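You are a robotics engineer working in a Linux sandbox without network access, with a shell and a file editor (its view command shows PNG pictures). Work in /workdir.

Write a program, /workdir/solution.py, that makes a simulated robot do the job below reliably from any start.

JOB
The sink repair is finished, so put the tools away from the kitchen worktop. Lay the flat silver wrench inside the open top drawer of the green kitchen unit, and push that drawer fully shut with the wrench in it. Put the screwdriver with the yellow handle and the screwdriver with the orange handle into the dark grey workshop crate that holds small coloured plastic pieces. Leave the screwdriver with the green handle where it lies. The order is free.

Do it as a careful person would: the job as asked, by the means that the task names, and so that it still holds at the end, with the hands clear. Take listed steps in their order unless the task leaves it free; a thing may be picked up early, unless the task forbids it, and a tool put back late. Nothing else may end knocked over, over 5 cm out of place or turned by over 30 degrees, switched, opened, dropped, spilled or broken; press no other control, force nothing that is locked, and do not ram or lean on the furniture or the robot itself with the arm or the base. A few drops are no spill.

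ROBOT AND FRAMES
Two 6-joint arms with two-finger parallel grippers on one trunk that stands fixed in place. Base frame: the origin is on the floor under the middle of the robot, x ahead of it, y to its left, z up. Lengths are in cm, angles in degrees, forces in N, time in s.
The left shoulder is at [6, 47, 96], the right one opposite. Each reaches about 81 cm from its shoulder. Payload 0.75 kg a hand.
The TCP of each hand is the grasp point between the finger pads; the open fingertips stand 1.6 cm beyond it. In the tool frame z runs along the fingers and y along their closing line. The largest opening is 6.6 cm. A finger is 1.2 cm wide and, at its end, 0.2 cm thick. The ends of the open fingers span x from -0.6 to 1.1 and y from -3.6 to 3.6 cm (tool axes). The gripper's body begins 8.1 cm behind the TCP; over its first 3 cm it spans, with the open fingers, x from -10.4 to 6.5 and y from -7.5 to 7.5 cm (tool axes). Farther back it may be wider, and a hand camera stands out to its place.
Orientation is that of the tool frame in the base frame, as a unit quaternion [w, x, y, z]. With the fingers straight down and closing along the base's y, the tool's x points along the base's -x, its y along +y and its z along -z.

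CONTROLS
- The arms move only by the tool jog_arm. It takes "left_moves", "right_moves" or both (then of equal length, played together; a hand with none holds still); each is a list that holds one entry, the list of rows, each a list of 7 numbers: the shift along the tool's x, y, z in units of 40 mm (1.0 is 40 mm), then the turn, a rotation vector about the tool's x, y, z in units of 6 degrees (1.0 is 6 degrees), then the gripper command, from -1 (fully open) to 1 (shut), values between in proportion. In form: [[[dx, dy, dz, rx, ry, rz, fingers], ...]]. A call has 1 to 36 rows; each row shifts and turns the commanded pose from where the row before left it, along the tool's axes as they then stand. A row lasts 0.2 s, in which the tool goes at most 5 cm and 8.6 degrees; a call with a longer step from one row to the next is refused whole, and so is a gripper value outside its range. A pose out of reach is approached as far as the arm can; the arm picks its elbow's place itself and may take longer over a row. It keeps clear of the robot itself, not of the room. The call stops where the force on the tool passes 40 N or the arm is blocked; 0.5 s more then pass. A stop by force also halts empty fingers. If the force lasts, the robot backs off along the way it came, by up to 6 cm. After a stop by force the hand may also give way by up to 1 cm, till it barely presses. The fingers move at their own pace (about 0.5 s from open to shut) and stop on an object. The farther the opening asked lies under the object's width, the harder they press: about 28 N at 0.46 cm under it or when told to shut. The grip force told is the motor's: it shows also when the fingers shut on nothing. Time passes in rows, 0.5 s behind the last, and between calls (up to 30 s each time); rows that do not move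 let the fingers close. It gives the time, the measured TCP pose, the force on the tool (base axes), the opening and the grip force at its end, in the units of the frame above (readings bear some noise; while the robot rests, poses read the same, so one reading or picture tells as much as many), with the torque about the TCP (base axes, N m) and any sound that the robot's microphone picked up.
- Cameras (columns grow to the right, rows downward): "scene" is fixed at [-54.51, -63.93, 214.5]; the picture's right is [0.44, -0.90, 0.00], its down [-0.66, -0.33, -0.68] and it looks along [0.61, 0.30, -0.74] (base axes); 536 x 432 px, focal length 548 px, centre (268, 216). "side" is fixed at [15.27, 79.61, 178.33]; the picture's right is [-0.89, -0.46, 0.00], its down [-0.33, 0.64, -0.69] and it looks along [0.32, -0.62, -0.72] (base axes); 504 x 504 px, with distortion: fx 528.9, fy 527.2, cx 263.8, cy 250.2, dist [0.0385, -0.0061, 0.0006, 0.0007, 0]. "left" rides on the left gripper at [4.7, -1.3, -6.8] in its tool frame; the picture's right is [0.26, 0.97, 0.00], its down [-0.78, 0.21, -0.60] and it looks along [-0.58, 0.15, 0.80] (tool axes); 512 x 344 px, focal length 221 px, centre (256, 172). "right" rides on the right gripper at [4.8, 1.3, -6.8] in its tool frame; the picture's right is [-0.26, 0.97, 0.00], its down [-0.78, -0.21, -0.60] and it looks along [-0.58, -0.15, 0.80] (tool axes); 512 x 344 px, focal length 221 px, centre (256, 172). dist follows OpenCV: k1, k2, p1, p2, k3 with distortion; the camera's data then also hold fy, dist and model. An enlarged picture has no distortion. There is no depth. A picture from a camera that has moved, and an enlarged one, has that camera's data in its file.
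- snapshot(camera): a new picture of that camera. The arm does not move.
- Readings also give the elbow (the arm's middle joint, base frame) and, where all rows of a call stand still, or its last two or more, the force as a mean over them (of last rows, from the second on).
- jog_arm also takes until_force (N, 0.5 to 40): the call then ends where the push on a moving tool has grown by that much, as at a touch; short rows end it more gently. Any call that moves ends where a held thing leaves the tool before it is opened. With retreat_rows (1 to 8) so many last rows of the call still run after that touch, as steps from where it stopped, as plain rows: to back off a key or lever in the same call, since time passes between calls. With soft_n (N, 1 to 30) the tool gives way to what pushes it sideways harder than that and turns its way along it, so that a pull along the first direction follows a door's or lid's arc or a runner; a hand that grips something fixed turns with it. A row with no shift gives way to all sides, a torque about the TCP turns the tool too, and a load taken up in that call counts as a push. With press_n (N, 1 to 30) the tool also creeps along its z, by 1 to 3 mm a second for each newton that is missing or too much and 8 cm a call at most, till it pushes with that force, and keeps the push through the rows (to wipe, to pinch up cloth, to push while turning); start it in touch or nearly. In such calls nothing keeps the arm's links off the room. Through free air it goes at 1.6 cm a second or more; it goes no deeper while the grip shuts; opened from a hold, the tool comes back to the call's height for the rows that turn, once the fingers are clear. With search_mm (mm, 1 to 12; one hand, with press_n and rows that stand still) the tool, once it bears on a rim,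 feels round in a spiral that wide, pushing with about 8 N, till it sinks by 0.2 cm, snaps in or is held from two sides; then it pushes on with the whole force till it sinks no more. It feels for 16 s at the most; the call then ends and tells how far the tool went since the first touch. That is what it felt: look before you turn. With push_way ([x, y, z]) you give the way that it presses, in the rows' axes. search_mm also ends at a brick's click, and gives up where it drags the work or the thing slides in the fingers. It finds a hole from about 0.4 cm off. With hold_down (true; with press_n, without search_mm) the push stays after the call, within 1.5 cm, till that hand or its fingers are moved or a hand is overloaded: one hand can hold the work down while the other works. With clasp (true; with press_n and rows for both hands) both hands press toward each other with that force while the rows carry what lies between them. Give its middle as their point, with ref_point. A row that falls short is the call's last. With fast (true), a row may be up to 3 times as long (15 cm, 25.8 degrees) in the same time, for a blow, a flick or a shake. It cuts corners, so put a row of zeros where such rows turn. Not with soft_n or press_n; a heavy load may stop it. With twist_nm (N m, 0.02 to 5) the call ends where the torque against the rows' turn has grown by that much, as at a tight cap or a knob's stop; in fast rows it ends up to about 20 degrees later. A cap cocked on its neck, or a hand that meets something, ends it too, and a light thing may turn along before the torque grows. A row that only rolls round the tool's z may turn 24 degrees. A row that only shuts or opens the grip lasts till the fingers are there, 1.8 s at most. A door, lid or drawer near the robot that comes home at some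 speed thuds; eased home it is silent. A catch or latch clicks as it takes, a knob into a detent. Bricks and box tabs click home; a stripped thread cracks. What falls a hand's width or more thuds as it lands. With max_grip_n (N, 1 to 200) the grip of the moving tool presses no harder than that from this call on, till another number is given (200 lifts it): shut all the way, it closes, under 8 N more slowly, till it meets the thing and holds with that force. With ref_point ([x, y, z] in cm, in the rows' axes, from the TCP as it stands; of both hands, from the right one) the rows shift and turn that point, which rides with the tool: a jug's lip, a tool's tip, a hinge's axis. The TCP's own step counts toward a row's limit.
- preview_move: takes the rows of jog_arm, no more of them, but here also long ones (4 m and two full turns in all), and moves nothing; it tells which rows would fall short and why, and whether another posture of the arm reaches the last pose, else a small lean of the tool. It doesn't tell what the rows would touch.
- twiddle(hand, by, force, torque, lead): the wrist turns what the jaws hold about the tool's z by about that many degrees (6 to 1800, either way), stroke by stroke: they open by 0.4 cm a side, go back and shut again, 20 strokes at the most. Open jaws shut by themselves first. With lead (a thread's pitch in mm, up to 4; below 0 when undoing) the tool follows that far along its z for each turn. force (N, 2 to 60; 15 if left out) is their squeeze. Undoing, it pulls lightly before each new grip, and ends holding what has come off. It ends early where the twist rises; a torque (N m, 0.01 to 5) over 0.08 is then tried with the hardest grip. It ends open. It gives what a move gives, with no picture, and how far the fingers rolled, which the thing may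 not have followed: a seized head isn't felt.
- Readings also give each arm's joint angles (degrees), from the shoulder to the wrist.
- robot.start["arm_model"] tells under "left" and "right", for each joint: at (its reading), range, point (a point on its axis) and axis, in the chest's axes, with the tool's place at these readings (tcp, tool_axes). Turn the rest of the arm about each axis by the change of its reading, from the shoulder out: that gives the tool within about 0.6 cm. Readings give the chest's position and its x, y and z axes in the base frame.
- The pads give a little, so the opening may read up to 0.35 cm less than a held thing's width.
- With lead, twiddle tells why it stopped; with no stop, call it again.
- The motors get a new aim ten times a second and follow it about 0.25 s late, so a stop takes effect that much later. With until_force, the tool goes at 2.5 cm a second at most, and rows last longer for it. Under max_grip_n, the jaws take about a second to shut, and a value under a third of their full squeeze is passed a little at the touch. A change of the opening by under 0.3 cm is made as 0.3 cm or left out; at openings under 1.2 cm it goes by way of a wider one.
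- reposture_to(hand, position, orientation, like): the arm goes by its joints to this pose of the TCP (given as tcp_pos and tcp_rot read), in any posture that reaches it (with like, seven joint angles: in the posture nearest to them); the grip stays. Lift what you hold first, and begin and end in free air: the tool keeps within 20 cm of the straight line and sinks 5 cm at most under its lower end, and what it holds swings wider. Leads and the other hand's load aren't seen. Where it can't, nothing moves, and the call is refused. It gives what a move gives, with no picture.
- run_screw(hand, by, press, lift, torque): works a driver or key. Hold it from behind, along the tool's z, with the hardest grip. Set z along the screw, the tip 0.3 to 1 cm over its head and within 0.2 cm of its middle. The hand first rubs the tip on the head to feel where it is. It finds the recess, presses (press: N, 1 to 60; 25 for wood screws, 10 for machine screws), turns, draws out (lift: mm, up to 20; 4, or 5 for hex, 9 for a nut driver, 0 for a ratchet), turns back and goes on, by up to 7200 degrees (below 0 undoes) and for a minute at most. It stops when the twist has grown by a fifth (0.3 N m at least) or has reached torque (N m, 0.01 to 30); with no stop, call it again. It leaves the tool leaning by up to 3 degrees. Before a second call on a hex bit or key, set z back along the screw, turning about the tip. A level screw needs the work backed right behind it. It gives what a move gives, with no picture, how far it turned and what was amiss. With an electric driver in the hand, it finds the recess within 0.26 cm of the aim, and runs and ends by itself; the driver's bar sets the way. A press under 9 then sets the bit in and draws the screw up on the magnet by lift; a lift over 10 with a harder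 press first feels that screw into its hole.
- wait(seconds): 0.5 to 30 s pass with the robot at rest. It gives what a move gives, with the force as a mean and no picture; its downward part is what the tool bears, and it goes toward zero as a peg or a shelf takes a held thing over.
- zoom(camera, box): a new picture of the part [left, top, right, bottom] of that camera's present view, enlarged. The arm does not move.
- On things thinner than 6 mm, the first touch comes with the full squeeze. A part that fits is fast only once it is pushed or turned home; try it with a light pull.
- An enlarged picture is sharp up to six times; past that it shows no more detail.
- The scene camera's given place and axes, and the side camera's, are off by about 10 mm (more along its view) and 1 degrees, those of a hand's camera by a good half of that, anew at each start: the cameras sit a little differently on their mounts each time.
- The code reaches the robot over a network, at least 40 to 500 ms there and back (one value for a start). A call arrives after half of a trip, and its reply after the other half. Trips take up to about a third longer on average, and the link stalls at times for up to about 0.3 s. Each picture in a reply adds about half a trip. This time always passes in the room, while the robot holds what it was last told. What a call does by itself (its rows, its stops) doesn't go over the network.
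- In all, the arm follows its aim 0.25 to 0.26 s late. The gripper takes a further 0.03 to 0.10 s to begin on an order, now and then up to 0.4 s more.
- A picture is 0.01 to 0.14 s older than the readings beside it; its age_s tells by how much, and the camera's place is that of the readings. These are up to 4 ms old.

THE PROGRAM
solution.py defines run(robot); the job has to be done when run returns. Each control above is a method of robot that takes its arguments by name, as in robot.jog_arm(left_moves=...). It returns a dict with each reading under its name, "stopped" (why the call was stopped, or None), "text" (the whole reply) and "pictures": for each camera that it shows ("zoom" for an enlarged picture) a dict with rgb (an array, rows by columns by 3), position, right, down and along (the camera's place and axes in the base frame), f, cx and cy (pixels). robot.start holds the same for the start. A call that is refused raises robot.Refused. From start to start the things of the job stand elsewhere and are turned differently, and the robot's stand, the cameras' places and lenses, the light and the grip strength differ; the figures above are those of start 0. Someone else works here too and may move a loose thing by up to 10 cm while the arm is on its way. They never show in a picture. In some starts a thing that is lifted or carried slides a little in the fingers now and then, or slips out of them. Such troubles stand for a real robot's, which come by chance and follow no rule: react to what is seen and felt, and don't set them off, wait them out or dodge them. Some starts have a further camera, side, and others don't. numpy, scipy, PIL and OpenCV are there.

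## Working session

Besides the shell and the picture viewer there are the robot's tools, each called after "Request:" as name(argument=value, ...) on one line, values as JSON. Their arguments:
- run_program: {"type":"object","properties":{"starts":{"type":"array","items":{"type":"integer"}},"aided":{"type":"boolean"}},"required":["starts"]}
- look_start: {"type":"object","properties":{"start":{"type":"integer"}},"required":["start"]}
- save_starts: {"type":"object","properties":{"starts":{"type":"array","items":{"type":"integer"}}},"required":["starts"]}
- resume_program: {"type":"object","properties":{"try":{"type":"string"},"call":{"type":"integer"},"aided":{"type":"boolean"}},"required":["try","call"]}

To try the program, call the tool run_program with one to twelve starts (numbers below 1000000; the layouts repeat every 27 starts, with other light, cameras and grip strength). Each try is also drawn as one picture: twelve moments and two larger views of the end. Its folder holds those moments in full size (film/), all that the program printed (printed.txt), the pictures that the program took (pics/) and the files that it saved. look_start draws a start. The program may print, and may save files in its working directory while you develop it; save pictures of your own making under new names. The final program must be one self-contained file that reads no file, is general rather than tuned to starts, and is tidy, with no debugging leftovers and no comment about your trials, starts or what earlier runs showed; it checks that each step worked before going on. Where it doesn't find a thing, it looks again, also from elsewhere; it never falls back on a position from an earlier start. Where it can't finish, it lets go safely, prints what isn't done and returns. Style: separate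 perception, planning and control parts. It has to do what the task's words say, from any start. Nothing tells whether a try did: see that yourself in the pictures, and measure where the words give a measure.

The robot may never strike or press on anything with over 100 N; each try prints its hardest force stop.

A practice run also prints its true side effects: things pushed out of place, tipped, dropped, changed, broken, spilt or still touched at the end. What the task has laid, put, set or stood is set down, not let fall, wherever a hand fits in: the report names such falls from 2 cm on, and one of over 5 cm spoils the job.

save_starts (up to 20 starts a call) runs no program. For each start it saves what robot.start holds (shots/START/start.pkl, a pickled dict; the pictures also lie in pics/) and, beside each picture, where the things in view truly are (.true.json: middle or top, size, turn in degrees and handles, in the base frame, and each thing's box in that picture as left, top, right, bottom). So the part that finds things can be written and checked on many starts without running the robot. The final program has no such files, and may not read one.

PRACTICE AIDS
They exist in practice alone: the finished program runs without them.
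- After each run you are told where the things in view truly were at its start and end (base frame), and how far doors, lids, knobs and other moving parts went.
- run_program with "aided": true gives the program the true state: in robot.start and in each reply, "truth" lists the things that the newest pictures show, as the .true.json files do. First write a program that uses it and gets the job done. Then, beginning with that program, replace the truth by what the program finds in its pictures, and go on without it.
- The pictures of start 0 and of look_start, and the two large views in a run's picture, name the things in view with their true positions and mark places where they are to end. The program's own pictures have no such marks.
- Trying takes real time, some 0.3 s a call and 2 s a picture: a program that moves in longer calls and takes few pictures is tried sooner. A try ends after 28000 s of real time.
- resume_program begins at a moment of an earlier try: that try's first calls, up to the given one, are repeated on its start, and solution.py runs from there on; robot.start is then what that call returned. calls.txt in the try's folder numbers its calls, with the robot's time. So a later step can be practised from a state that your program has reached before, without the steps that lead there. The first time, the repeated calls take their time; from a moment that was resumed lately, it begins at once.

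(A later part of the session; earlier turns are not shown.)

```bash
cd /workdir; mkdir -p dev; cat > dev/summ.py <<'E'
import json,pickle,sys,glob,os
for n in sorted(int(x) for x in os.listdir('shots')):
    s=pickle.load(open(f'shots/{n}/start.pkl','rb'))
    th={}
    for f in glob.glob(f'shots/{n}/pics/*.true.json'):
        for t in json.load(open(f))['things']:
            if t['name']=='failed print': continue
            th[(t['name'],tuple(t.get('centre',t.get('top'))))]=t
    print(n, list(s['pictures']), 'L',s['left_tcp_pos'],'R',s['right_tcp_pos'], 'cam',s['pictures']['scene']['position'], s['pictures']['scene']['f'],s['pictures']['scene']['rgb'].shape, s['chest position'])
    for k,t in sorted(th.items()):
        print('    ',k,t.get('size'),t.get('yaw'),t.get('handles',''),t.get('now',''),t.get('axis',''))
E
python3 dev/summ.py | head -220
```

```text
0 ['scene', 'right', 'left', 'side'] L [30.03, 47.04, 115.76] R [26.51, -32.38, 121.81] cam [-54.51 -63.93 214.5 ] 547.7 (432, 536, 3) [-0.0, -0.0, 96.01]
     ('scrap crate', (71.9, 42.9, 97.2)) [40.0, 30.0, 12.0] 85.0   
     ('screwdriver', (52.0, -5.3, 92.1)) [2.2, 2.2, 18.0] 82.0   
     ('screwdriver', (52.0, 15.7, 92.1)) [2.2, 2.2, 18.0] 82.0   
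     ('ten millimeter wrench', (65.9, -30.6, 91.3)) [2.4, 21.1, 0.6] 99.0   
     ('top kitchen unit drawer', (48.2, -72.9, 78.7)) None None [[23.7, -72.9, 80.5]] 32.0 [-1.0, 0.0, 0.0]
     ('top kitchen unit drawer inside', (54.8, -72.9, 76.8)) [51.3, 48.6] -90.0   
1 ['scene', 'right', 'left', 'side'] L [30.0, 47.04, 115.82] R [23.75, -34.48, 121.84] cam [  1.99 -87.01 196.55] 385.9 (432, 536, 3) [-0.0, 0.0, 95.99]
     ('scrap crate', (73.4, 39.9, 97.0)) [40.0, 30.0, 12.0] 12.0   
     ('screwdriver', (52.0, -10.3, 92.1)) [2.2, 2.2, 18.0] 82.0   
     ('screwdriver', (52.0, 10.7, 92.1)) [2.2, 2.2, 18.0] 82.0   
     ('ten millimeter wrench', (62.3, -42.7, 91.3)) [2.4, 21.1, 0.6] -20.0   
     ('top kitchen unit drawer', (48.2, -77.8, 78.7)) None None [[23.7, -77.8, 80.5]] 32.0 [-1.0, 0.0, 0.0]
     ('top kitchen unit drawer inside', (54.8, -77.8, 76.8)) [51.3, 48.6] -90.0   
2 ['scene', 'right', 'left', 'side'] L [30.05, 47.05, 115.77] R [27.46, -31.64, 121.9] cam [ 38.9   69.31 190.86] 373.5 (432, 536, 3) [-0.01, -0.0, 95.99]
     ('scrap crate', (79.6, 44.9, 97.0)) [40.0, 30.0, 12.0] -176.0   
     ('screwdriver', (57.0, -5.3, 92.1)) [2.2, 2.2, 18.0] 82.0   
     ('screwdriver', (57.0, 15.7, 92.1)) [2.2, 2.2, 18.0] 82.0   
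     ('ten millimeter wrench', (67.9, -44.5, 91.3)) [2.4, 21.1, 0.6] -66.0   
     ('top kitchen unit drawer', (53.2, -72.8, 78.7)) None None [[28.7, -72.8, 80.5]] 32.0 [-1.0, 0.0, 0.0]
     ('top kitchen unit drawer inside', (59.8, -72.8, 76.8)) [51.3, 48.6] -90.0   
3 ['scene', 'right', 'left', 'side'] L [30.0, 46.96, 115.79] R [29.07, -30.16, 121.78] cam [ 28.35 -89.58 200.09] 377.0 (432, 536, 3) [-0.0, -0.01, 96.0]
     ('scrap crate', (79.2, 40.3, 97.2)) [40.0, 30.0, 12.0] -8.0   
     ('screwdriver', (57.0, -5.3, 92.1)) [2.2, 2.2, 18.0] 82.0   
     ('screwdriver', (57.0, 15.7, 92.1)) [2.2, 2.2, 18.0] 82.0   
     ('ten millimeter wrench', (73.0, -39.7, 91.3)) [2.4, 21.1, 0.6] 40.0   
     ('top kitchen unit drawer', (53.2, -72.9, 78.7)) None None [[28.7, -72.9, 80.5]] 32.0 [-1.0, 0.0, 0.0]
     ('top kitchen unit drawer inside', (59.8, -72.9, 76.8)) [51.3, 48.6] -90.0   
4 ['scene', 'right', 'left', 'side'] L [30.05, 46.99, 115.8] R [28.68, -30.51, 121.85] cam [ -10.88 -110.81  177.56] 408.9 (432, 536, 3) [0.01, 0.03, 95.99]
     ('mug', (65.0, 56.8, 95.7)) [11.6, 7.8, 9.5] 90.0 [[65.0, 62.2, 96.5]]  
     ('scrap crate', (73.5, 31.8, 97.0)) [40.0, 30.0, 12.0] 7.0   
     ('screwdriver', (47.0, -20.3, 92.1)) [2.2, 2.2, 18.0] 82.0   
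     ('screwdriver', (47.0, 0.7, 92.1)) [2.2, 2.2, 18.0] 82.0   
     ('teaspoon', (59.5, 65.0, 91.7)) [14.0, 2.9, 1.4] 100.0 [[59.8, 63.1, 91.7]]  
     ('ten millimeter wrench', (61.7, -53.7, 91.3)) [2.4, 21.1, 0.6] 160.0   
     ('top kitchen unit drawer', (43.2, -87.9, 78.7)) None None [[18.7, -87.9, 80.5]] 32.0 [-1.0, 0.0, 0.0]
     ('top kitchen unit drawer inside', (49.8, -87.9, 76.8)) [51.3, 48.6] -90.0   
5 ['scene', 'right', 'left', 'side'] L [30.11, 47.02, 115.81] R [23.86, -34.39, 121.92] cam [ 28.24 -87.06 204.33] 374.0 (432, 536, 3) [-0.0, -0.01, 95.99]
     ('scrap crate', (72.8, 42.4, 97.2)) [40.0, 30.0, 12.0] -176.0   
     ('screwdriver', (52.0, -5.3, 92.1)) [2.2, 2.2, 18.0] 82.0   
     ('screwdriver', (52.0, 15.7, 92.1)) [2.2, 2.2, 18.0] 82.0   
     ('ten millimeter wrench', (63.1, -40.8, 91.3)) [2.4, 21.1, 0.6] -123.0   
     ('top kitchen unit drawer', (48.2, -72.9, 78.7)) None None [[23.7, -72.9, 80.5]] 32.0 [-1.0, 0.0, 0.0]
     ('top kitchen unit drawer inside', (54.8, -72.9, 76.8)) [51.3, 48.6] -90.0   
6 ['scene', 'right', 'left', 'side'] L [30.04, 46.98, 115.83] R [28.4, -39.16, 121.87] cam [ 50.14 120.41 180.06] 593.5 (432, 536, 3) [0.0, 0.01, 95.99]
     ('scrap crate', (77.0, 42.6, 97.0)) [40.0, 30.0, 12.0] -2.0   
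     ('screwdriver', (52.0, -5.3, 92.1)) [2.2, 2.2, 18.0] 82.0   
     ('screwdriver', (52.0, 15.7, 92.1)) [2.2, 2.2, 18.0] 82.0   
     ('ten millimeter wrench', (65.6, -38.9, 91.3)) [2.4, 21.1, 0.6] 37.0   
     ('top kitchen unit drawer', (48.2, -72.9, 78.7)) None None [[23.7, -72.9, 80.5]] 32.0 [-1.0, 0.0, 0.0]
     ('top kitchen unit drawer inside', (54.8, -72.9, 76.8)) [51.3, 48.6] -90.0   
7 ['scene', 'right', 'left', 'side'] L [29.99, 47.04, 115.81] R [27.79, -40.43, 121.88] cam [ 21.17  70.47 200.9 ] 445.2 (432, 536, 3) [0.0, -0.01, 96.0]
     ('scrap crate', (76.2, 43.5, 97.2)) [40.0, 30.0, 12.0] 173.0   
     ('screwdriver', (47.0, -5.3, 92.1)) [2.2, 2.2, 18.0] 82.0   
     ('screwdriver', (47.0, 15.7, 92.1)) [2.2, 2.2, 18.0] 82.0   
     ('ten millimeter wrench', (76.8, -33.7, 91.3)) [2.4, 21.1, 0.6] 75.0   
     ('top kitchen unit drawer', (43.2, -72.9, 78.7)) None None [[18.7, -72.9, 80.5]] 32.0 [-1.0, 0.0, 0.0]
     ('top kitchen unit drawer inside', (49.8, -72.9, 76.8)) [51.3, 48.6] -90.0   
8 ['scene', 'right', 'left', 'side'] L [30.01, 47.05, 115.79] R [23.07, -34.91, 121.85] cam [-21.68 -56.04 195.76] 430.7 (432, 536, 3) [0.0, -0.01, 95.98]
     ('scrap crate', (70.4, 43.6, 97.2)) [40.0, 30.0, 12.0] 10.0   
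     ('screwdriver', (47.0, -5.3, 92.1)) [2.2, 2.2, 18.0] 82.0   
     ('screwdriver', (47.0, 15.7, 92.1)) [2.2, 2.2, 18.0] 82.0   
     ('ten millimeter wrench', (58.4, -35.7, 91.3)) [2.4, 21.1, 0.6] 59.0   
     ('top kitchen unit drawer', (43.2, -72.8, 78.7)) None None [[18.7, -72.8, 80.5]] 32.0 [-1.0, 0.0, 0.0]
     ('top kitchen unit drawer inside', (49.8, -72.8, 76.8)) [51.3, 48.6] -90.0   
9 ['scene', 'right', 'left', 'side'] L [30.01, 47.01, 115.82] R [23.03, -34.95, 121.89] cam [-16.63 -43.33 200.69] 425.0 (432, 536, 3) [-0.01, 0.02, 95.99]
     ('scrap crate', (74.2, 43.3, 97.2)) [40.0, 30.0, 12.0] 10.0   
     ('screwdriver', (52.0, -5.3, 92.1)) [2.2, 2.2, 18.0] 82.0   
     ('screwdriver', (52.0, 15.7, 92.1)) [2.2, 2.2, 18.0] 82.0   
     ('ten millimeter wrench', (68.5, -44.8, 91.3)) [2.4, 21.1, 0.6] 108.0   
     ('top kitchen unit drawer', (48.2, -72.9, 78.7)) None None [[23.7, -72.9, 80.5]] 32.0 [-1.0, 0.0, 0.0]
     ('top kitchen unit drawer inside', (54.8, -72.9, 76.8)) [51.3, 48.6] -90.0   
10 ['scene', 'right', 'left', 'side'] L [30.05, 47.05, 115.8] R [27.16, -31.91, 121.85] cam [ 34.39 108.38 202.38] 532.0 (432, 536, 3) [-0.01, -0.01, 96.0]
     ('scrap crate', (77.0, 42.9, 97.2)) [40.0, 30.0, 12.0] 159.0   
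     ('screwdriver', (52.0, -5.3, 92.1)) [2.2, 2.2, 18.0] 82.0   
     ('screwdriver', (52.0, 15.7, 92.1)) [2.2, 2.2, 18.0] 82.0   
     ('ten millimeter wrench', (68.7, -35.4, 91.3)) [2.4, 21.1, 0.6] -123.0   
     ('top kitchen unit drawer', (48.2, -72.8, 78.7)) None None [[23.7, -72.8, 80.5]] 32.0 [-1.0, 0.0, 0.0]
     ('top kitchen unit drawer inside', (54.8, -72.8, 76.8)) [51.3, 48.6] -90.0   
11 ['scene', 'right', 'left', 'side'] L [30.04, 46.97, 115.84] R [26.16, -37.36, 121.89] cam [ 24.09 -92.06 198.94] 374.4 (432, 536, 3) [0.0, -0.03, 96.01]
     ('scrap crate', (75.5, 42.9, 97.2)) [40.0, 30.0, 12.0] 19.0   
     ('screwdriver', (52.0, -5.3, 92.1)) [2.2, 2.2, 18.0] 82.0   
     ('screwdriver', (52.0, 15.7, 92.1)) [2.2, 2.2, 18.0] 82.0   
     ('ten millimeter wrench', (70.0, -42.7, 91.3)) [2.4, 21.1, 0.6] 50.0   
     ('top kitchen unit drawer', (48.2, -72.9, 78.7)) None None [[23.7, -72.9, 80.5]] 32.0 [-1.0, 0.0, 0.0]
     ('top kitchen unit drawer inside', (54.8, -72.9, 76.8)) [51.3, 48.6] -90.0   
12 ['scene', 'right', 'left', 'side'] L [30.01, 46.96, 115.8] R [27.04, -31.99, 121.84] cam [ 36.63 111.52 207.6 ] 512.4 (432, 536, 3) [0.02, -0.01, 95.99]
     ('scrap crate', (75.8, 54.6, 97.0)) [40.0, 30.0, 12.0] -180.0   
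     ('screwdriver', (52.0, -0.3, 92.1)) [2.2, 2.2, 18.0] 82.0   
     ('screwdriver', (52.0, 20.7, 92.1)) [2.2, 2.2, 18.0] 82.0   
     ('ten millimeter wrench', (64.9, -41.8, 91.3)) [2.4, 21.1, 0.6] 87.0   
     ('top kitchen unit drawer', (48.2, -67.8, 78.7)) None None [[23.7, -67.8, 80.5]] 32.0 [-1.0, 0.0, 0.0]
     ('top kitchen unit drawer inside', (54.8, -67.8, 76.8)) [51.3, 48.6] -90.0   
13 ['scene', 'right', 'left', 'side'] L [30.01, 47.04, 115.8] R [29.41, -29.85, 121.79] cam [ 31.8   87.46 172.4 ] 419.6 (432, 536, 3) [-0.01, -0.01, 96.01]
     ('scrap crate', (74.7, 48.7, 97.0)) [40.0, 30.0, 12.0] 1.0   
     ('screwdriver', (52.0, -5.3, 92.1)) [2.2, 2.2, 18.0] 82.0   
     ('screwdriver', (52.0, 15.7, 92.1)) [2.2, 2.2, 18.0] 82.0   
     ('ten millimeter wrench', (66.6, -37.9, 91.3)) [2.4, 21.1, 0.6] -74.0   
     ('top kitchen unit drawer', (48.2, -72.8, 78.7)) None None [[23.7, -72.8, 80.5]] 32.0 [-1.0, 0.0, 0.0]
     ('top kitchen unit drawer inside', (54.8, -72.8, 76.8)) [51.3, 48.6] -90.0   
14 ['scene', 'right', 'left', 'side'] L [30.03, 46.96, 115.78] R [30.1, -35.54, 121.86] cam [ 30.26 -90.82 202.15] 366.0 (432, 536, 3) [-0.01, -0.02, 96.01]
     ('scrap crate', (78.5, 48.6, 97.0)) [40.0, 30.0, 12.0] 178.0   
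     ('screwdriver', (52.0, -5.3, 92.1)) [2.2, 2.2, 18.0] 82.0   
     ('screwdriver', (52.0, 15.7, 92.1)) [2.2, 2.2, 18.0] 82.0   
     ('ten millimeter wrench', (71.3, -38.0, 91.3)) [2.4, 21.1, 0.6] -163.0   
     ('top kitchen unit drawer', (48.2, -72.8, 78.7)) None None [[23.7, -72.8, 80.5]] 32.0 [-1.0, 0.0, 0.0]
     ('top kitchen unit drawer inside', (54.8, -72.8, 76.8)) [51.3, 48.6] -90.0   
15 ['scene', 'right', 'left', 'side'] L [30.04, 47.01, 115.84] R [28.42, -30.68, 121.83] cam [ 38.56  74.73 192.57] 360.1 (432, 536, 3) [0.02, 0.01, 96.0]
     ('scrap crate', (63.0, 42.4, 97.2)) [40.0, 30.0, 12.0] 94.0   
     ('screwdriver', (47.0, -5.3, 92.1)) [2.2, 2.2, 18.0] 82.0   
     ('screwdriver', (47.0, 15.7, 92.1)) [2.2, 2.2, 18.0] 82.0   
     ('ten millimeter wrench', (58.0, -31.1, 91.3)) [2.4, 21.1, 0.6] -107.0   
     ('top kitchen unit drawer', (43.2, -72.9, 78.7)) None None [[18.7, -72.9, 80.5]] 32.0 [-1.0, 0.0, 0.0]
     ('top kitchen unit drawer inside', (49.8, -72.9, 76.8)) [51.3, 48.6] -90.0   
16 ['scene', 'right', 'left', 'side'] L [30.01, 47.02, 115.86] R [28.07, -31.08, 121.85] cam [ 39.4  -92.73 202.74] 370.6 (432, 536, 3) [0.01, -0.0, 96.01]
     ('scrap crate', (80.7, 49.2, 97.0)) [40.0, 30.0, 12.0] 1.0   
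     ('screwdriver', (52.0, -5.3, 92.1)) [2.2, 2.2, 18.0] 82.0   
     ('screwdriver', (52.0, 15.7, 92.1)) [2.2, 2.2, 18.0] 82.0   
     ('ten millimeter wrench', (63.6, -36.6, 91.3)) [2.4, 21.1, 0.6] -125.0   
     ('top kitchen unit drawer', (48.2, -72.9, 78.7)) None None [[23.7, -72.9, 80.5]] 32.0 [-1.0, 0.0, 0.0]
     ('top kitchen unit drawer inside', (54.8, -72.9, 76.8)) [51.3, 48.6] -90.0   
17 ['scene', 'right', 'left', 'side'] L [30.05, 47.01, 115.81] R [27.41, -31.59, 121.83] cam [ 43.88 -92.52 203.2 ] 371.0 (432, 536, 3) [-0.02, -0.0, 96.0]
     ('scrap crate', (78.2, 43.0, 97.2)) [40.0, 30.0, 12.0] 167.0   
     ('screwdriver', (52.0, -5.3, 92.1)) [2.2, 2.2, 18.0] 82.0   
     ('screwdriver', (52.0, 15.7, 92.1)) [2.2, 2.2, 18.0] 82.0   
     ('ten millimeter wrench', (60.5, -38.5, 91.3)) [2.4, 21.1, 0.6] 19.0   
     ('top kitchen unit drawer', (48.2, -72.9, 78.7)) None None [[23.7, -72.9, 80.5]] 32.0 [-1.0, 0.0, 0.0]
     ('top kitchen unit drawer inside', (54.8, -72.9, 76.8)) [51.3, 48.6] -90.0   
18 ['scene', 'right', 'left', 'side'] L [30.03, 47.0, 115.78] R [27.53, -31.5, 121.79] cam [ 51.58  76.98 190.35] 358.3 (432, 536, 3) [0.0, -0.0, 96.01]
     ('scrap crate', (72.8, 42.7, 97.2)) [40.0, 30.0, 12.0] -85.0   
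     ('screwdriver', (52.0, -5.3, 92.1)) [2.2, 2.2, 18.0] 82.0   
     ('screwdriver', (52.0, 15.7, 92.1)) [2.2, 2.2, 18.0] 82.0   
     ('ten millimeter wrench', (65.7, -35.5, 91.3)) [2.4, 21.1, 0.6] 116.0   
     ('top kitchen unit drawer', (48.2, -72.9, 78.7)) None None [[23.7, -72.9, 80.5]] 32.0 [-1.0, 0.0, 0.0]
     ('top kitchen unit drawer inside', (54.8, -72.9, 76.8)) [51.3, 48.6] -90.0   
19 ['scene', 'right', 'left', 'side'] L [30.04, 47.01, 115.76] R [28.72, -30.39, 121.88] cam [-20.68 -59.31 232.79] 516.3 (432, 536, 3) [-0.0, -0.01, 96.0]
     ('scrap crate', (80.0, 49.8, 97.0)) [40.0, 30.0, 12.0] -6.0   
     ('screwdriver', (52.0, -0.3, 92.1)) [2.2, 2.2, 18.0] 82.0   
     ('screwdriver', (52.0, 20.7, 92.1)) [2.2, 2.2, 18.0] 82.0   
     ('ten millimeter wrench', (70.7, -35.4, 91.3)) [2.4, 21.1, 0.6] 51.0   
     ('top kitchen unit drawer', (48.2, -67.9, 78.7)) None None [[23.7, -67.9, 80.5]] 32.0 [-1.0, 0.0, 0.0]
     ('top kitchen unit drawer inside', (54.8, -67.9, 76.8)) [51.3, 48.6] -90.0   
20 ['scene', 'right', 'left', 'side'] L [30.0, 46.99, 115.76] R [29.48, -29.78, 121.84] cam [ 16.13 -86.62 198.4 ] 378.4 (432, 536, 3) [0.0, 0.01, 95.99]
     ('scrap crate', (76.6, 42.2, 97.2)) [40.0, 30.0, 12.0] 6.0   
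     ('screwdriver', (57.0, -5.3, 92.1)) [2.2, 2.2, 18.0] 82.0   
     ('screwdriver', (57.0, 15.7, 92.1)) [2.2, 2.2, 18.0] 82.0   
     ('ten millimeter wrench', (73.5, -41.1, 91.3)) [2.4, 21.1, 0.6] -73.0   
     ('top kitchen unit drawer', (53.2, -72.9, 78.7)) None None [[28.7, -72.9, 80.5]] 32.0 [-1.0, 0.0, 0.0]
     ('top kitchen unit drawer inside', (59.8, -72.9, 76.8)) [51.3, 48.6] -90.0   
21 ['scene', 'right', 'left', 'side'] L [30.03, 47.02, 115.85] R [28.0, -37.83, 121.83] cam [ 29.92  92.44 211.05] 525.7 (432, 536, 3) [-0.0, -0.0, 96.0]
     ('scrap crate', (75.6, 39.5, 97.2)) [40.0, 30.0, 12.0] 173.0   
     ('screwdriver', (52.0, -5.3, 92.1)) [2.2, 2.2, 18.0] 82.0   
     ('screwdriver', (52.0, 15.7, 92.1)) [2.2, 2.2, 18.0] 82.0   
     ('ten millimeter wrench', (74.9, -36.1, 91.5)) [2.4, 21.1, 0.6] 176.0   
     ('top kitchen unit drawer', (48.2, -72.9, 78.7)) None None [[23.7, -72.9, 80.5]] 32.0 [-1.0, 0.0, 0.0]
     ('top kitchen unit drawer inside', (54.8, -72.9, 76.8)) [51.3, 48.6] -90.0   
22 ['scene', 'right', 'left', 'side'] L [30.03, 46.99, 115.78] R [30.15, -29.04, 121.81] cam [ 54.98  70.87 193.39] 349.6 (432, 536, 3) [-0.02, 0.0, 96.0]
     ('scrap crate', (79.5, 47.0, 97.0)) [40.0, 30.0, 12.0] -178.0   
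     ('screwdriver', (52.0, -5.3, 92.1)) [2.2, 2.2, 18.0] 82.0   
     ('screwdriver', (52.0, 15.7, 92.1)) [2.2, 2.2, 18.0] 82.0   
     ('ten millimeter wrench', (65.3, -36.6, 91.3)) [2.4, 21.1, 0.6] -167.0   
     ('top kitchen unit drawer', (48.2, -72.8, 78.7)) None None [[23.7, -72.8, 80.5]] 32.0 [-1.0, 0.0, 0.0]
     ('top kitchen unit drawer inside', (54.8, -72.8, 76.8)) [51.3, 48.6] -90.0   
23 ['scene', 'right', 'left', 'side'] L [30.03, 47.04, 115.79] R [30.41, -28.83, 121.78] cam [ 36.33  68.2  193.4 ] 384.9 (432, 536, 3) [-0.01, 0.01, 95.99]
     ('scrap crate', (78.4, 49.4, 97.2)) [40.0, 30.0, 12.0] 178.0   
     ('screwdriver', (52.0, 4.7, 92.1)) [2.2, 2.2, 18.0] 82.0   
     ('screwdriver', (52.0, 25.7, 92.1)) [2.2, 2.2, 18.0] 82.0   
     ('ten millimeter wrench', (68.0, -23.9, 91.3)) [2.4, 21.1, 0.6] 88.0   
     ('top kitchen unit drawer', (48.2, -62.9, 78.7)) None None [[23.7, -62.9, 80.5]] 32.0 [-1.0, 0.0, 0.0]
     ('top kitchen unit drawer inside', (54.8, -62.9, 76.8)) [51.3, 48.6] -90.0   
24 ['scene', 'right', 'left', 'side'] L [30.06, 47.0, 115.81] R [27.28, -22.66, 121.82] cam [ 36.82  82.27 190.82] 362.5 (432, 536, 3) [0.0, -0.01, 96.02]
     ('scrap crate', (75.3, 54.1, 97.2)) [40.0, 30.0, 12.0] 164.0   
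     ('screwdriver', (52.0, 4.7, 92.1)) [2.2, 2.2, 18.0] 82.0   
     ('screwdriver', (52.0, 25.7, 92.1)) [2.2, 2.2, 18.0] 82.0   
     ('ten millimeter wrench', (62.7, -32.7, 91.3)) [2.4, 21.1, 0.6] -56.0   
     ('top kitchen unit drawer', (48.2, -62.9, 78.7)) None None [[23.7, -62.9, 80.5]] 32.0 [-1.0, 0.0, 0.0]
     ('top kitchen unit drawer inside', (54.8, -62.9, 76.8)) [51.3, 48.6] -90.0   
25 ['scene', 'right', 'left', 'side'] L [30.01, 46.97, 115.78] R [30.54, -28.6, 121.86] cam [ -1.29 -57.1  201.57] 389.7 (432, 536, 3) [-0.01, 0.01, 96.01]
     ('scrap crate', (76.7, 54.9, 97.0)) [40.0, 30.0, 12.0] 5.0   
     ('screwdriver', (52.0, 4.7, 92.1)) [2.2, 2.2, 18.0] 82.0   
     ('screwdriver', (52.0, 25.7, 92.1)) [2.2, 2.2, 18.0] 82.0   
     ('ten millimeter wrench', (65.5, -25.5, 91.3)) [2.4, 21.1, 0.6] 90.0   
     ('top kitchen unit drawer', (48.2, -62.9, 78.7)) None None [[23.7, -62.9, 80.5]] 32.0 [-1.0, 0.0, 0.0]
     ('top kitchen unit drawer inside', (54.8, -62.9, 76.8)) [51.3, 48.6] -90.0   
26 ['scene', 'right', 'left', 'side'] L [29.99, 47.06, 115.82] R [25.8, -32.95, 121.88] cam [-42.   -52.16 172.43] 397.1 (432, 536, 3) [-0.0, -0.01, 96.0]
     ('scrap crate', (72.4, 43.1, 97.2)) [40.0, 30.0, 12.0] -169.0   
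     ('screwdriver', (52.0, -5.3, 92.1)) [2.2, 2.2, 18.0] 82.0   
     ('screwdriver', (52.0, 15.7, 92.1)) [2.2, 2.2, 18.0] 82.0   
     ('ten millimeter wrench', (64.8, -39.8, 91.3)) [2.4, 21.1, 0.6] 37.0   
     ('top kitchen unit drawer', (48.2, -72.8, 78.7)) None None [[23.7, -72.8, 80.5]] 32.0 [-1.0, 0.0, 0.0]
     ('top kitchen unit drawer inside', (54.8, -72.8, 76.8)) [51.3, 48.6] -90.0   
27 ['scene', 'right', 'left', 'side'] L [30.01, 47.05, 115.77] R [24.91, -33.62, 121.82] cam [ 25.33 119.54 189.1 ] 593.5 (432, 536, 3) [-0.01, 0.0, 96.0]
     ('scrap crate', (71.9, 43.0, 97.2)) [40.0, 30.0, 12.0] 85.0   
     ('screwdriver', (52.0, -5.3, 92.1)) [2.2, 2.2, 18.0] 82.0   
     ('screwdriver', (52.0, 15.7, 92.1)) [2.2, 2.2, 18.0] 82.0   
     ('ten millimeter wrench', (66.0, -30.6, 91.3)) [2.4, 21.1, 0.6] 99.0   
     ('top kitchen unit drawer', (48.2, -72.8, 78.7)) None None [[23.7, -72.8, 80.5]] 32.0 [-1.0, 0.0, 0.0]
     ('top kitchen unit drawer inside', (54.8, -72.8, 76.8)) [51.3, 48.6] -90.0   
28 ['scene', 'right', 'left', 'side'] L [29.99, 47.05, 115.82] R [25.68, -33.1, 121.85] cam [  7.52 -86.19 200.17] 372.3 (432, 536, 3) [-0.0, -0.0, 95.99]
     ('scrap crate', (73.4, 39.9, 97.0)) [40.0, 30.0, 12.0] 12.0   
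     ('screwdriver', (52.0, -10.3, 92.1)) [2.2, 2.2, 18.0] 82.0   
     ('screwdriver', (52.0, 10.7, 92.1)) [2.2, 2.2, 18.0] 82.0   
     ('ten millimeter wrench', (62.3, -42.7, 91.3)) [2.4, 21.1, 0.6] -20.0   
     ('top kitchen unit drawer', (48.2, -77.8, 78.7)) None None [[23.7, -77.8, 80.5]] 32.0 [-1.0, 0.0, 0.0]
     ('top kitchen unit drawer inside', (54.8, -77.8, 76.8)) [51.3, 48.6] -90.0   
29 ['scene', 'right', 'left', 'side'] L [30.05, 47.02, 115.75] R [26.78, -37.89, 121.91] cam [ 45.75  78.47 230.83] 457.1 (432, 536, 3) [-0.02, -0.01, 96.0]
     ('scrap crate', (79.6, 44.9, 97.0)) [40.0, 30.0, 12.0] -176.0   
     ('screwdriver', (57.0, -5.3, 92.1)) [2.2, 2.2, 18.0] 82.0   
     ('screwdriver', (57.0, 15.7, 92.1)) [2.2, 2.2, 18.0] 82.0   
     ('ten millimeter wrench', (67.9, -44.5, 91.3)) [2.4, 21.1, 0.6] -66.0   
     ('top kitchen unit drawer', (53.2, -72.9, 78.7)) None None [[28.7, -72.9, 80.5]] 32.0 [-1.0, 0.0, 0.0]
     ('top kitchen unit drawer inside', (59.8, -72.9, 76.8)) [51.3, 48.6] -90.0   
30 ['scene', 'right', 'left', 'side'] L [30.0, 46.98, 115.79] R [28.85, -30.39, 121.78] cam [ 33.96 -93.22 199.39] 382.6 (432, 536, 3) [-0.01, -0.02, 96.0]
     ('scrap crate', (79.2, 40.3, 97.2)) [40.0, 30.0, 12.0] -8.0   
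     ('screwdriver', (57.0, -5.3, 92.1)) [2.2, 2.2, 18.0] 82.0   
     ('screwdriver', (57.0, 15.7, 92.1)) [2.2, 2.2, 18.0] 82.0   
     ('ten millimeter wrench', (73.0, -39.7, 91.3)) [2.4, 21.1, 0.6] 40.0   
     ('top kitchen unit drawer', (53.2, -72.9, 78.7)) None None [[28.7, -72.9, 80.5]] 32.0 [-1.0, 0.0, 0.0]
     ('top kitchen unit drawer inside', (59.8, -72.9, 76.8)) [51.3, 48.6] -90.0   
31 ['scene', 'right', 'left', 'side'] L [30.02, 46.98, 115.82] R [27.44, -31.67, 121.9] cam [ 54.55  62.19 188.98] 347.4 (432, 536, 3) [0.0, 0.01, 95.99]Exception ignored on flushing sys.stdout:
BrokenPipeError: [Errno 32] Broken pipe
```

```bash
cd /workdir; cat > dev/mont.py <<'E'
import sys,pickle,numpy as np,cv2
cam=sys.argv[1]; out=sys.argv[2]; ns=[int(x) for x in sys.argv[3:]]
ims=[]
for n in ns:
    s=pickle.load(open(f'shots/{n}/start.pkl','rb'))
    im=s['pictures'][cam]['rgb'].copy()
    cv2.putText(im,str(n),(5,20),0,0.7,(255,255,0),2)
    ims.append(im)
h=max(i.shape[0] for i in ims); w=max(i.shape[1] for i in ims)
C=3
R=(len(ims)+C-1)//C
M=np.zeros((R*h,C*w,3),np.uint8)
for i,im in enumerate(ims):
    M[i//C*h:i//C*h+im.shape[0],i%C*w:i%C*w+im.shape[1]]=im
cv2.imwrite(out,M[...,::-1])
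E
python3 dev/mont.py scene dev/m1.png 0 1 2 3 4 5 6 7 8;python3 dev/mont.py scene dev/m2.png 9 10 11 12 13 14 15 16 17; python3 dev/mont.py scene dev/m3.png 18 19 20 21 22 23 24 25 26
```

```text
(no output)
```

View /workdir/dev/m1.png

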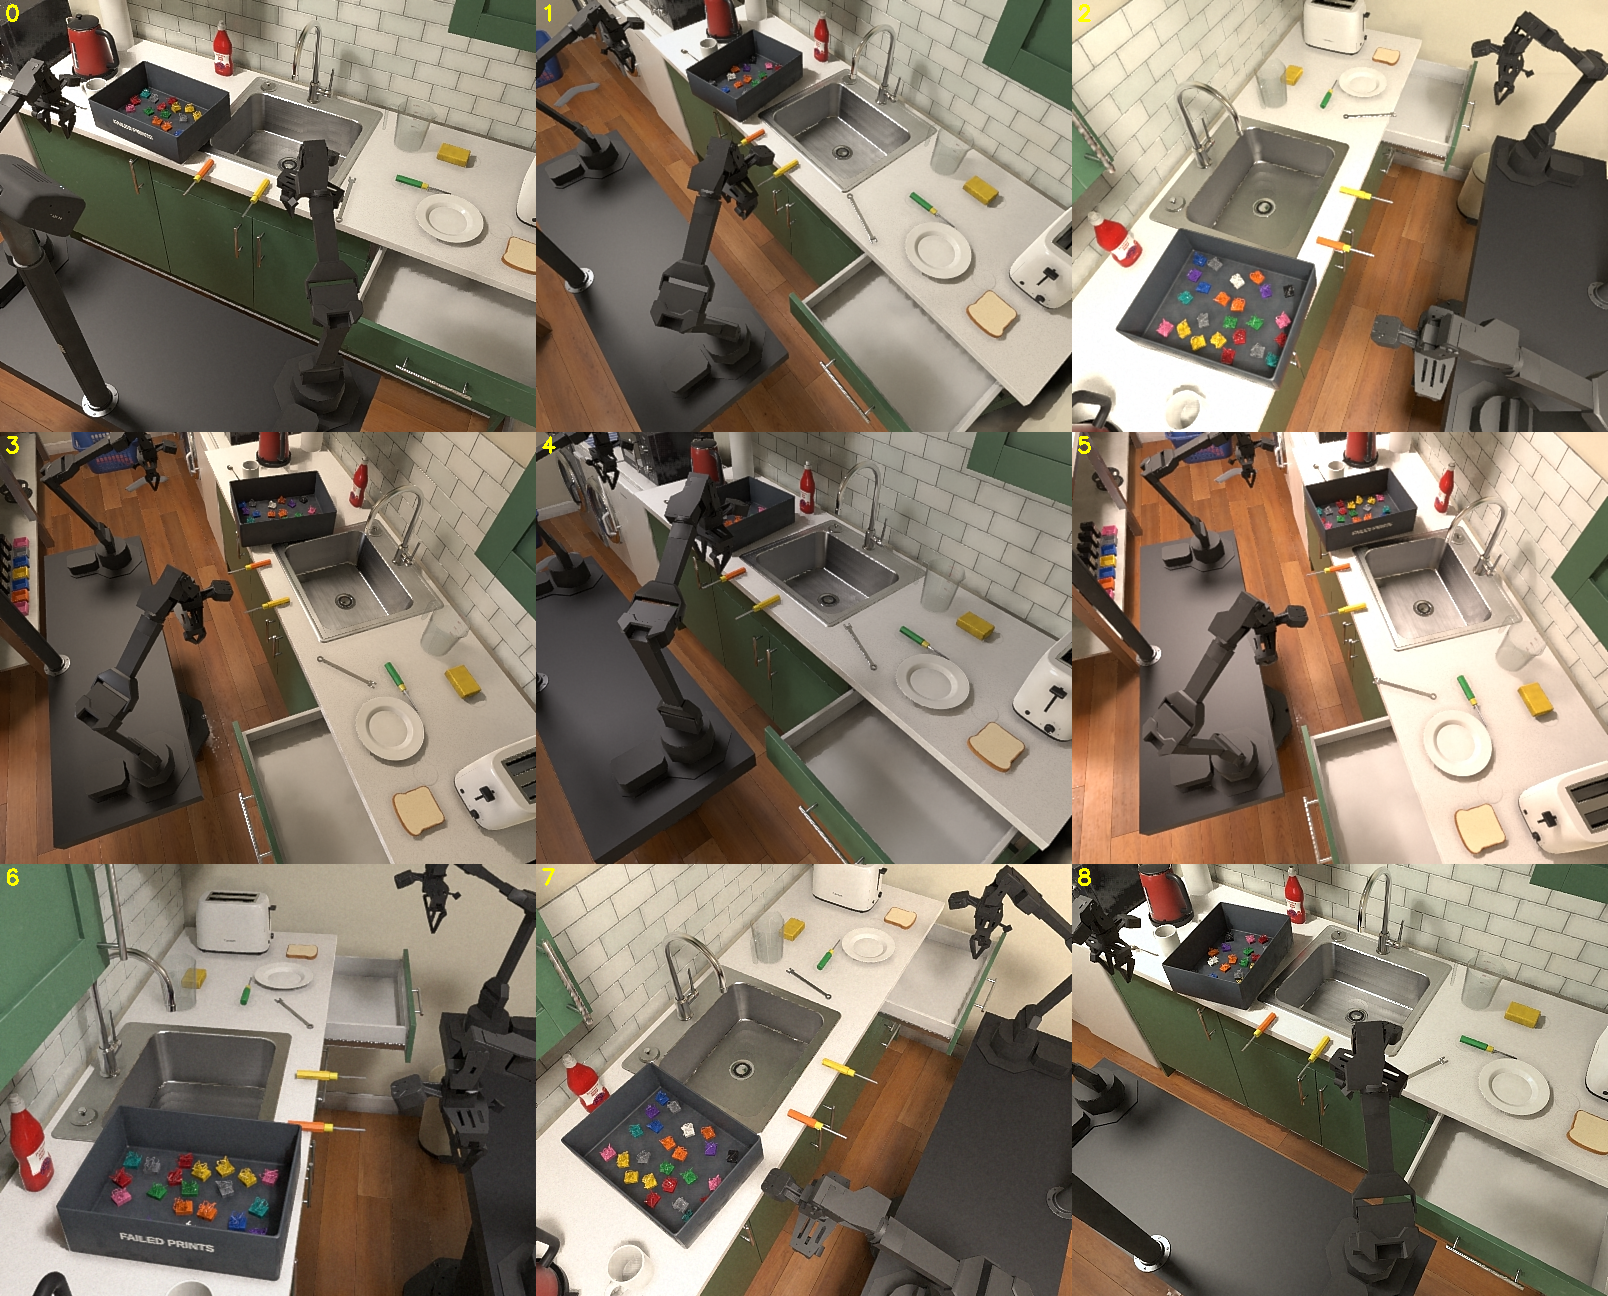

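View /workdir/dev/m2.png

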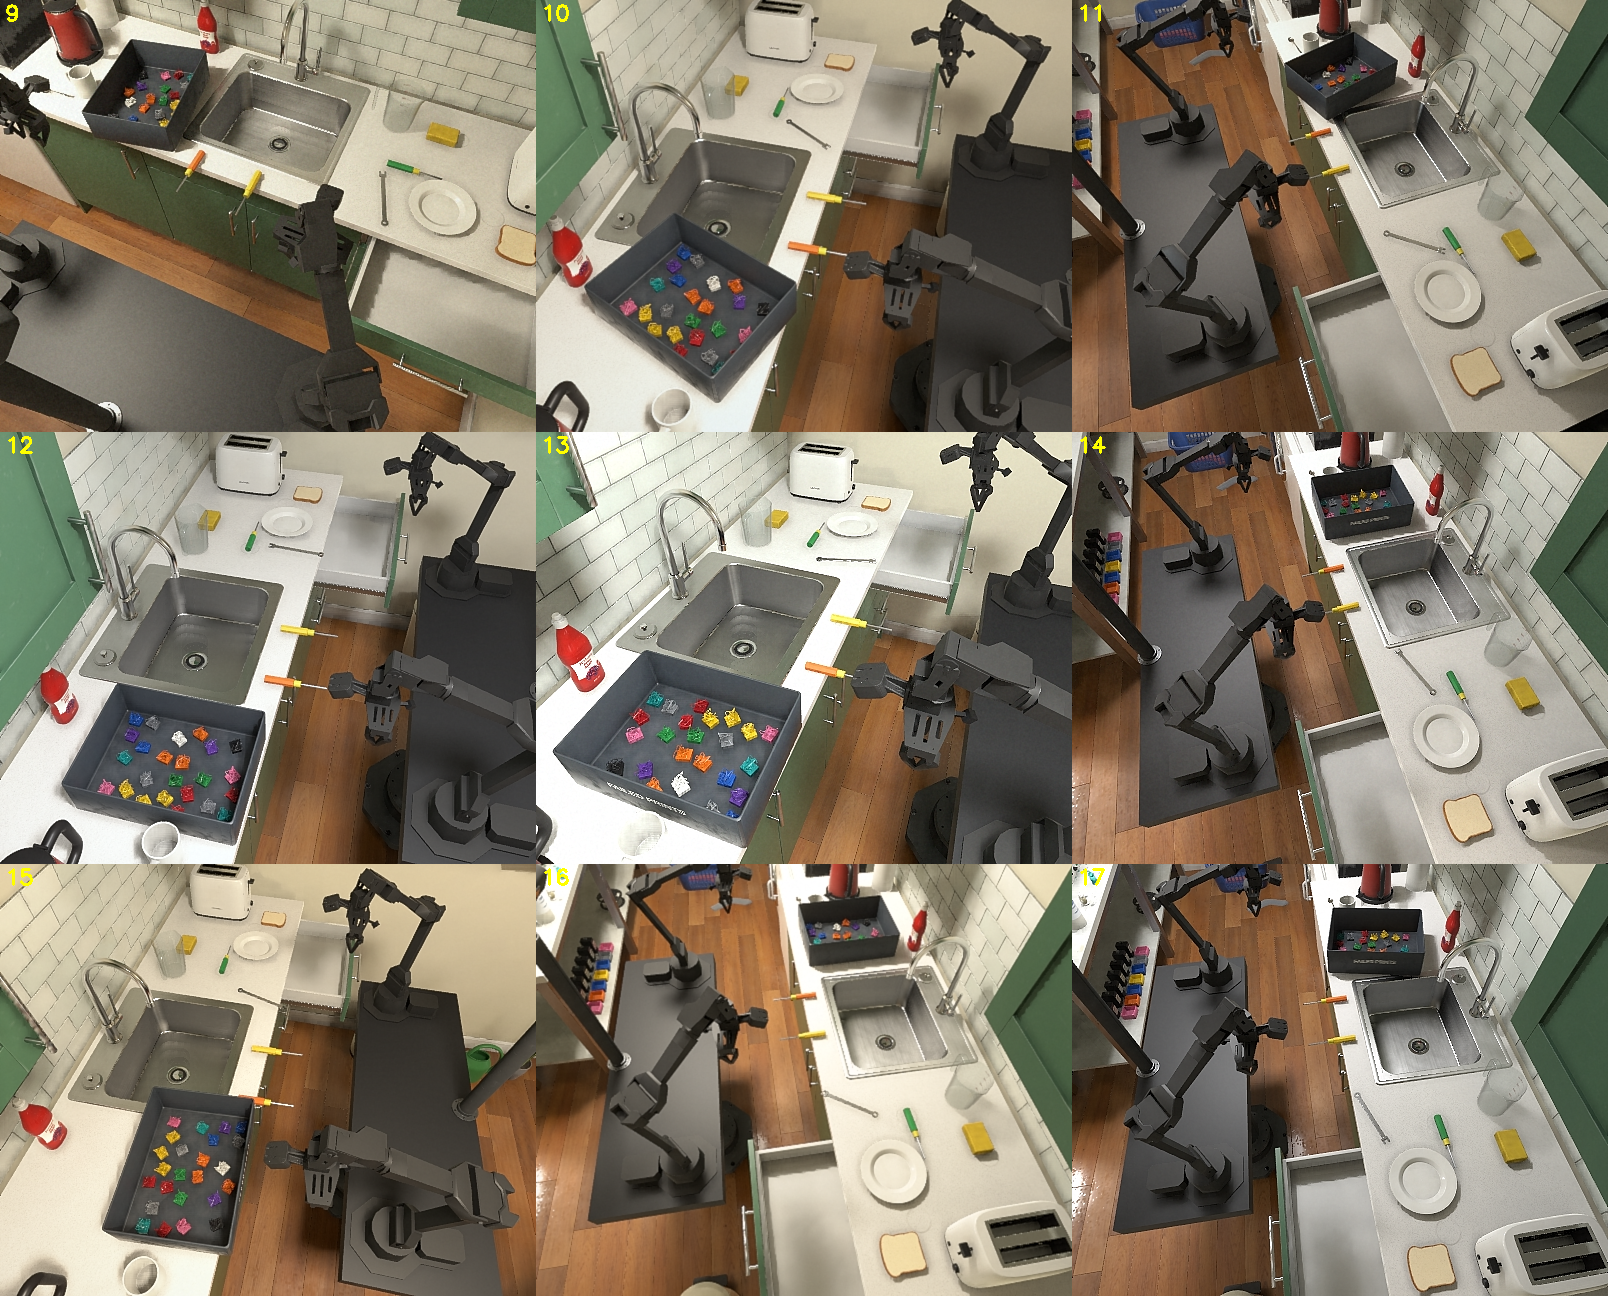

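View /workdir/dev/m3.png

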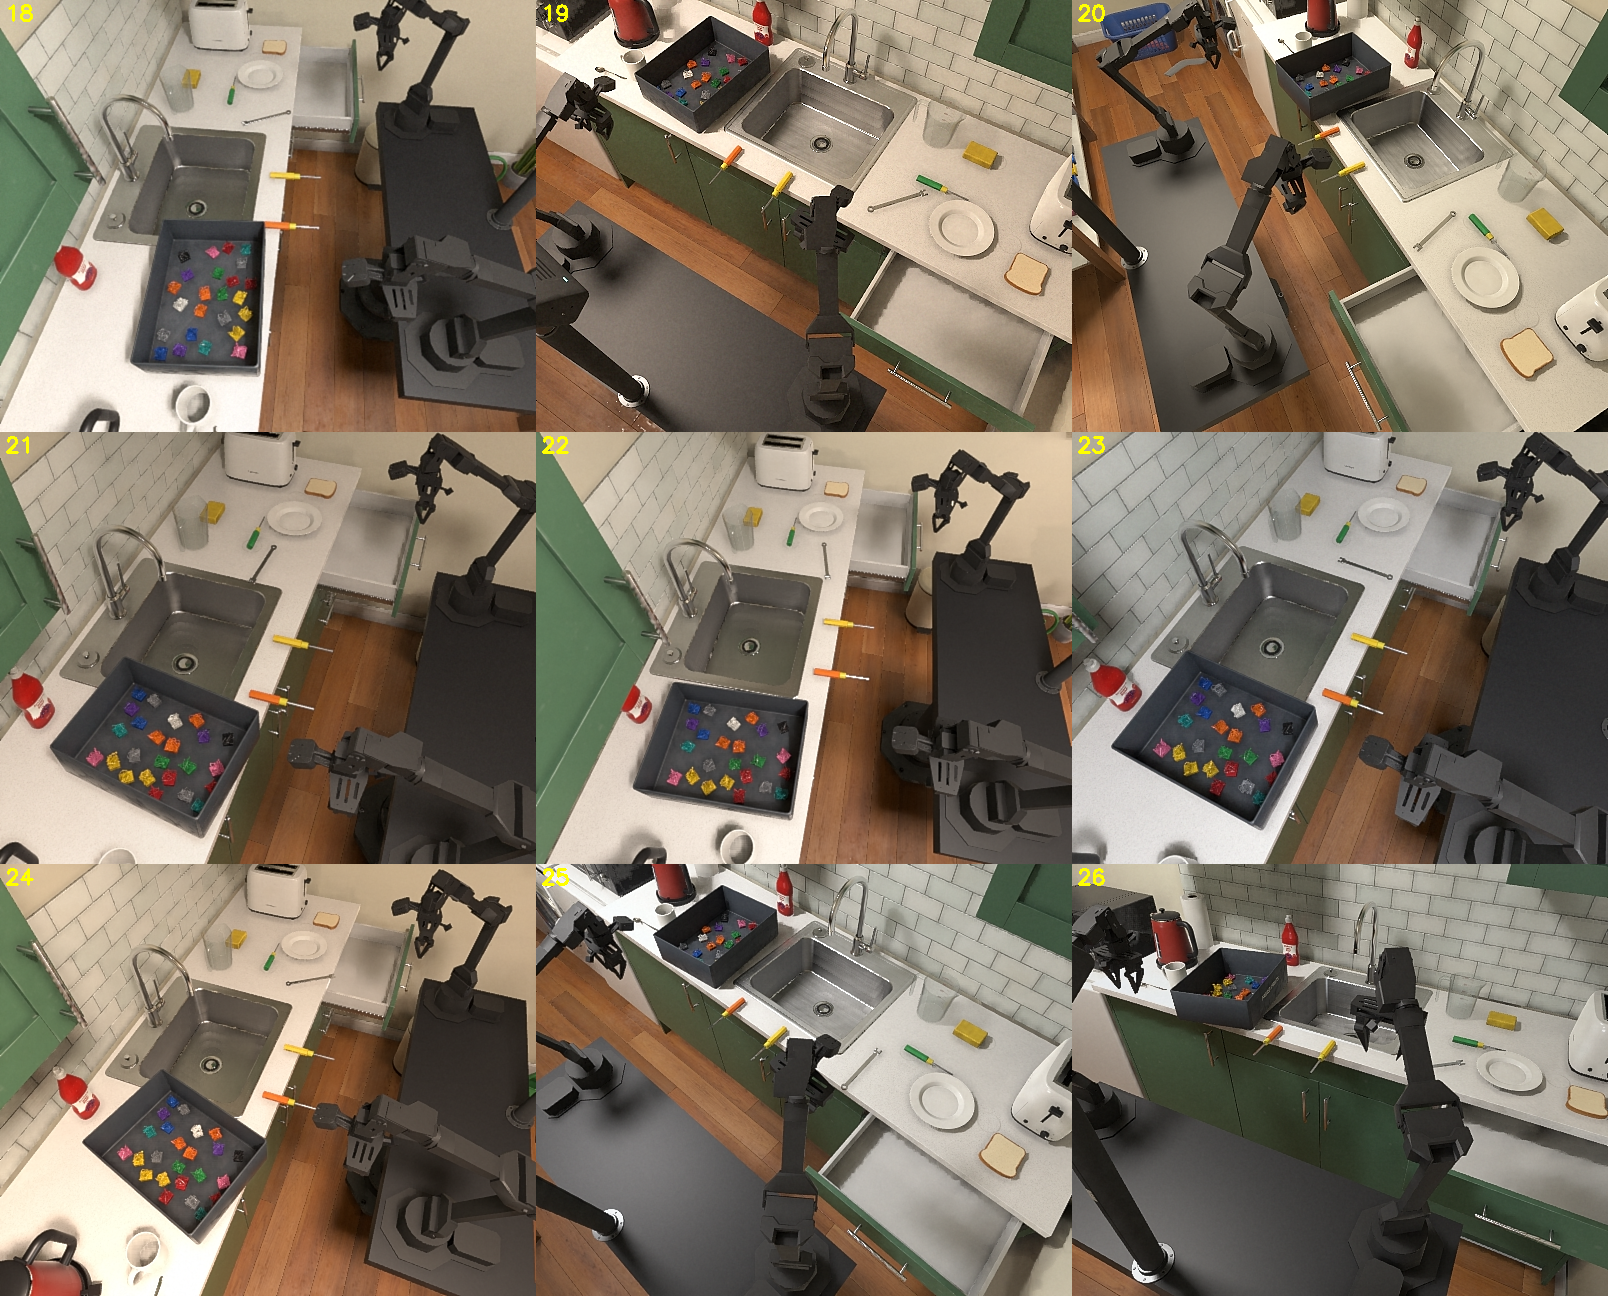

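```bash
cd /workdir; cat > dev/base.py <<'E'
import numpy as np, pickle, time
from scipy.spatial.transform import Rotation as Rot
def qmat(q): return Rot.from_quat([q[1],q[2],q[3],q[0]]).as_matrix()
DOWN=np.diag([-1.,1,-1])
def rz(d): return Rot.from_euler('z',d,degrees=True).as_matrix()
def ry(d): return Rot.from_euler('y',d,degrees=True).as_matrix()
def rx(d): return Rot.from_euler('x',d,degrees=True).as_matrix()
class H:
    def __init__(s,robot):
        s.r=robot; s.last=robot.start; s.g={'left':-1,'right':-1}; s.log=[]
    def pose(s,h): return np.array(s.last[h+'_tcp_pos']),qmat(s.last[h+'_tcp_rot'])
    def rows(s,h,p,R,step=4.0,turn=7.0):
        p0,R0=s.pose(h)
        rv=Rot.from_matrix(R0.T@R).as_rotvec(degrees=True)
        n=int(max(1,np.ceil(np.linalg.norm(p-p0)/step),np.ceil(np.linalg.norm(rv)/turn)))
        out=[]
        for i in range(n):
            Ri=R0@Rot.from_rotvec(rv*i/n,degrees=True).as_matrix()
            out.append([*(Ri.T@(p-p0)/n/4),*(rv/n/6),s.g[h]])
        return [[float(x) for x in r] for r in out]
    def jog(s,h,rows,**k):
        s.last=s.r.jog_arm(**{h+'_moves':[rows]},**k)
        return s.last
    def go(s,h,p,R,step=4.0,turn=7.0,tag='',**k):
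        p=np.array(p,float)
        r=s.jog(h,s.rows(h,p,R,step,turn),**k)
        p1,R1=s.pose(h)
        print(tag,h,'t',r['clock'],'to',p.round(2),'err',(p1-p).round(2),'rot',Rot.from_matrix(R1@R.T).as_rotvec(degrees=True).round(1),'F',r[h+'_contact_force'],'w',r[h+'_width'],'stop',r['stopped'],list(r['pictures']))
        return r
    def grip(s,h,g,**k):
        s.g[h]=g
        r=s.jog(h,[[0,0,0,0,0,0,g]]*2,**k)
        print('grip',g,'t',r['clock'],r[h+'_tcp_pos'],'w',r[h+'_width'],r[h+'_grasp_force'],r[h+'_contact_force'])
    def snap(s,cam,tag='',box=None):
        r=s.r.snapshot(camera=cam) if box is None else s.r.zoom(camera=cam,box=box)
        s.log.append((tag,cam,r,{k:v for k,v in s.last.items() if k!='pictures'}))
        return r
    def save(s): pickle.dump(s.log,open('log.pkl','wb'))
def truth(robot,name):
    return [t for t in robot.start['truth'] if t['name']==name]
E
cat dev/base.py > solution.py; cat >> solution.py <<'E'
def run(robot):
    h=H(robot)
    print(robot.start['truth'])
    w=np.array(truth(robot,'ten millimeter wrench')[0]['centre'])
    r=h.jog('right',[[0,0,0,0,0,0,-1]])
    print(r['text']); print(r.keys())
    for i in range(3):
        r=h.jog('right',[[0,0,0,0,0,0,-1]]); print(r['clock'],r['right_tcp_pos'],r['right_tcp_rot'])
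    R=rz(10)@ry(-20)@DOWN
    p=w+[-8,0,22]
    for i in range(3): h.go('right',p,R)
    r=h.snap('right','a'); print(r['text'],r.keys())
    for i in range(2):
        r=h.jog('right',[[0,0,0,0,0,0,-1]]); print(r['clock'],r['right_tcp_pos'],r['right_tcp_rot'])
    p=w+[0,0,10]
    for i in range(2): h.go('right',p,R)
    h.snap('right','b')
    r=h.snap('right','bz',[128,86,384,258]); print(r['text'], {k:v for k,v in r['pictures']['zoom'].items() if k!='rgb'}, r['pictures']['zoom']['rgb'].shape)
    h.grip('right',0)
    p=w+[0,0,5]
    for i in range(2): h.go('right',p,R)
    h.snap('right','c')
    r=h.go('right',w+[0,0,-1],R,step=0.4,until_force=5); print(r['text'])
    h.snap('right','d')
    h.grip('right',1)
    h.snap('right','e')
    h.go('right',w+[0,0,10],R,step=2)
    h.snap('right','f')
    r=h.snap('scene','s',[250,100,400,250]); print({k:v for k,v in r['pictures']['zoom'].items() if k!='rgb'}, r['pictures']['zoom']['rgb'].shape)
    r=robot.preview_move(right_moves=[[[0,0,10,0,0,0,1]]]); print(r)
    h.save()
E
```

```text
(no output)
```

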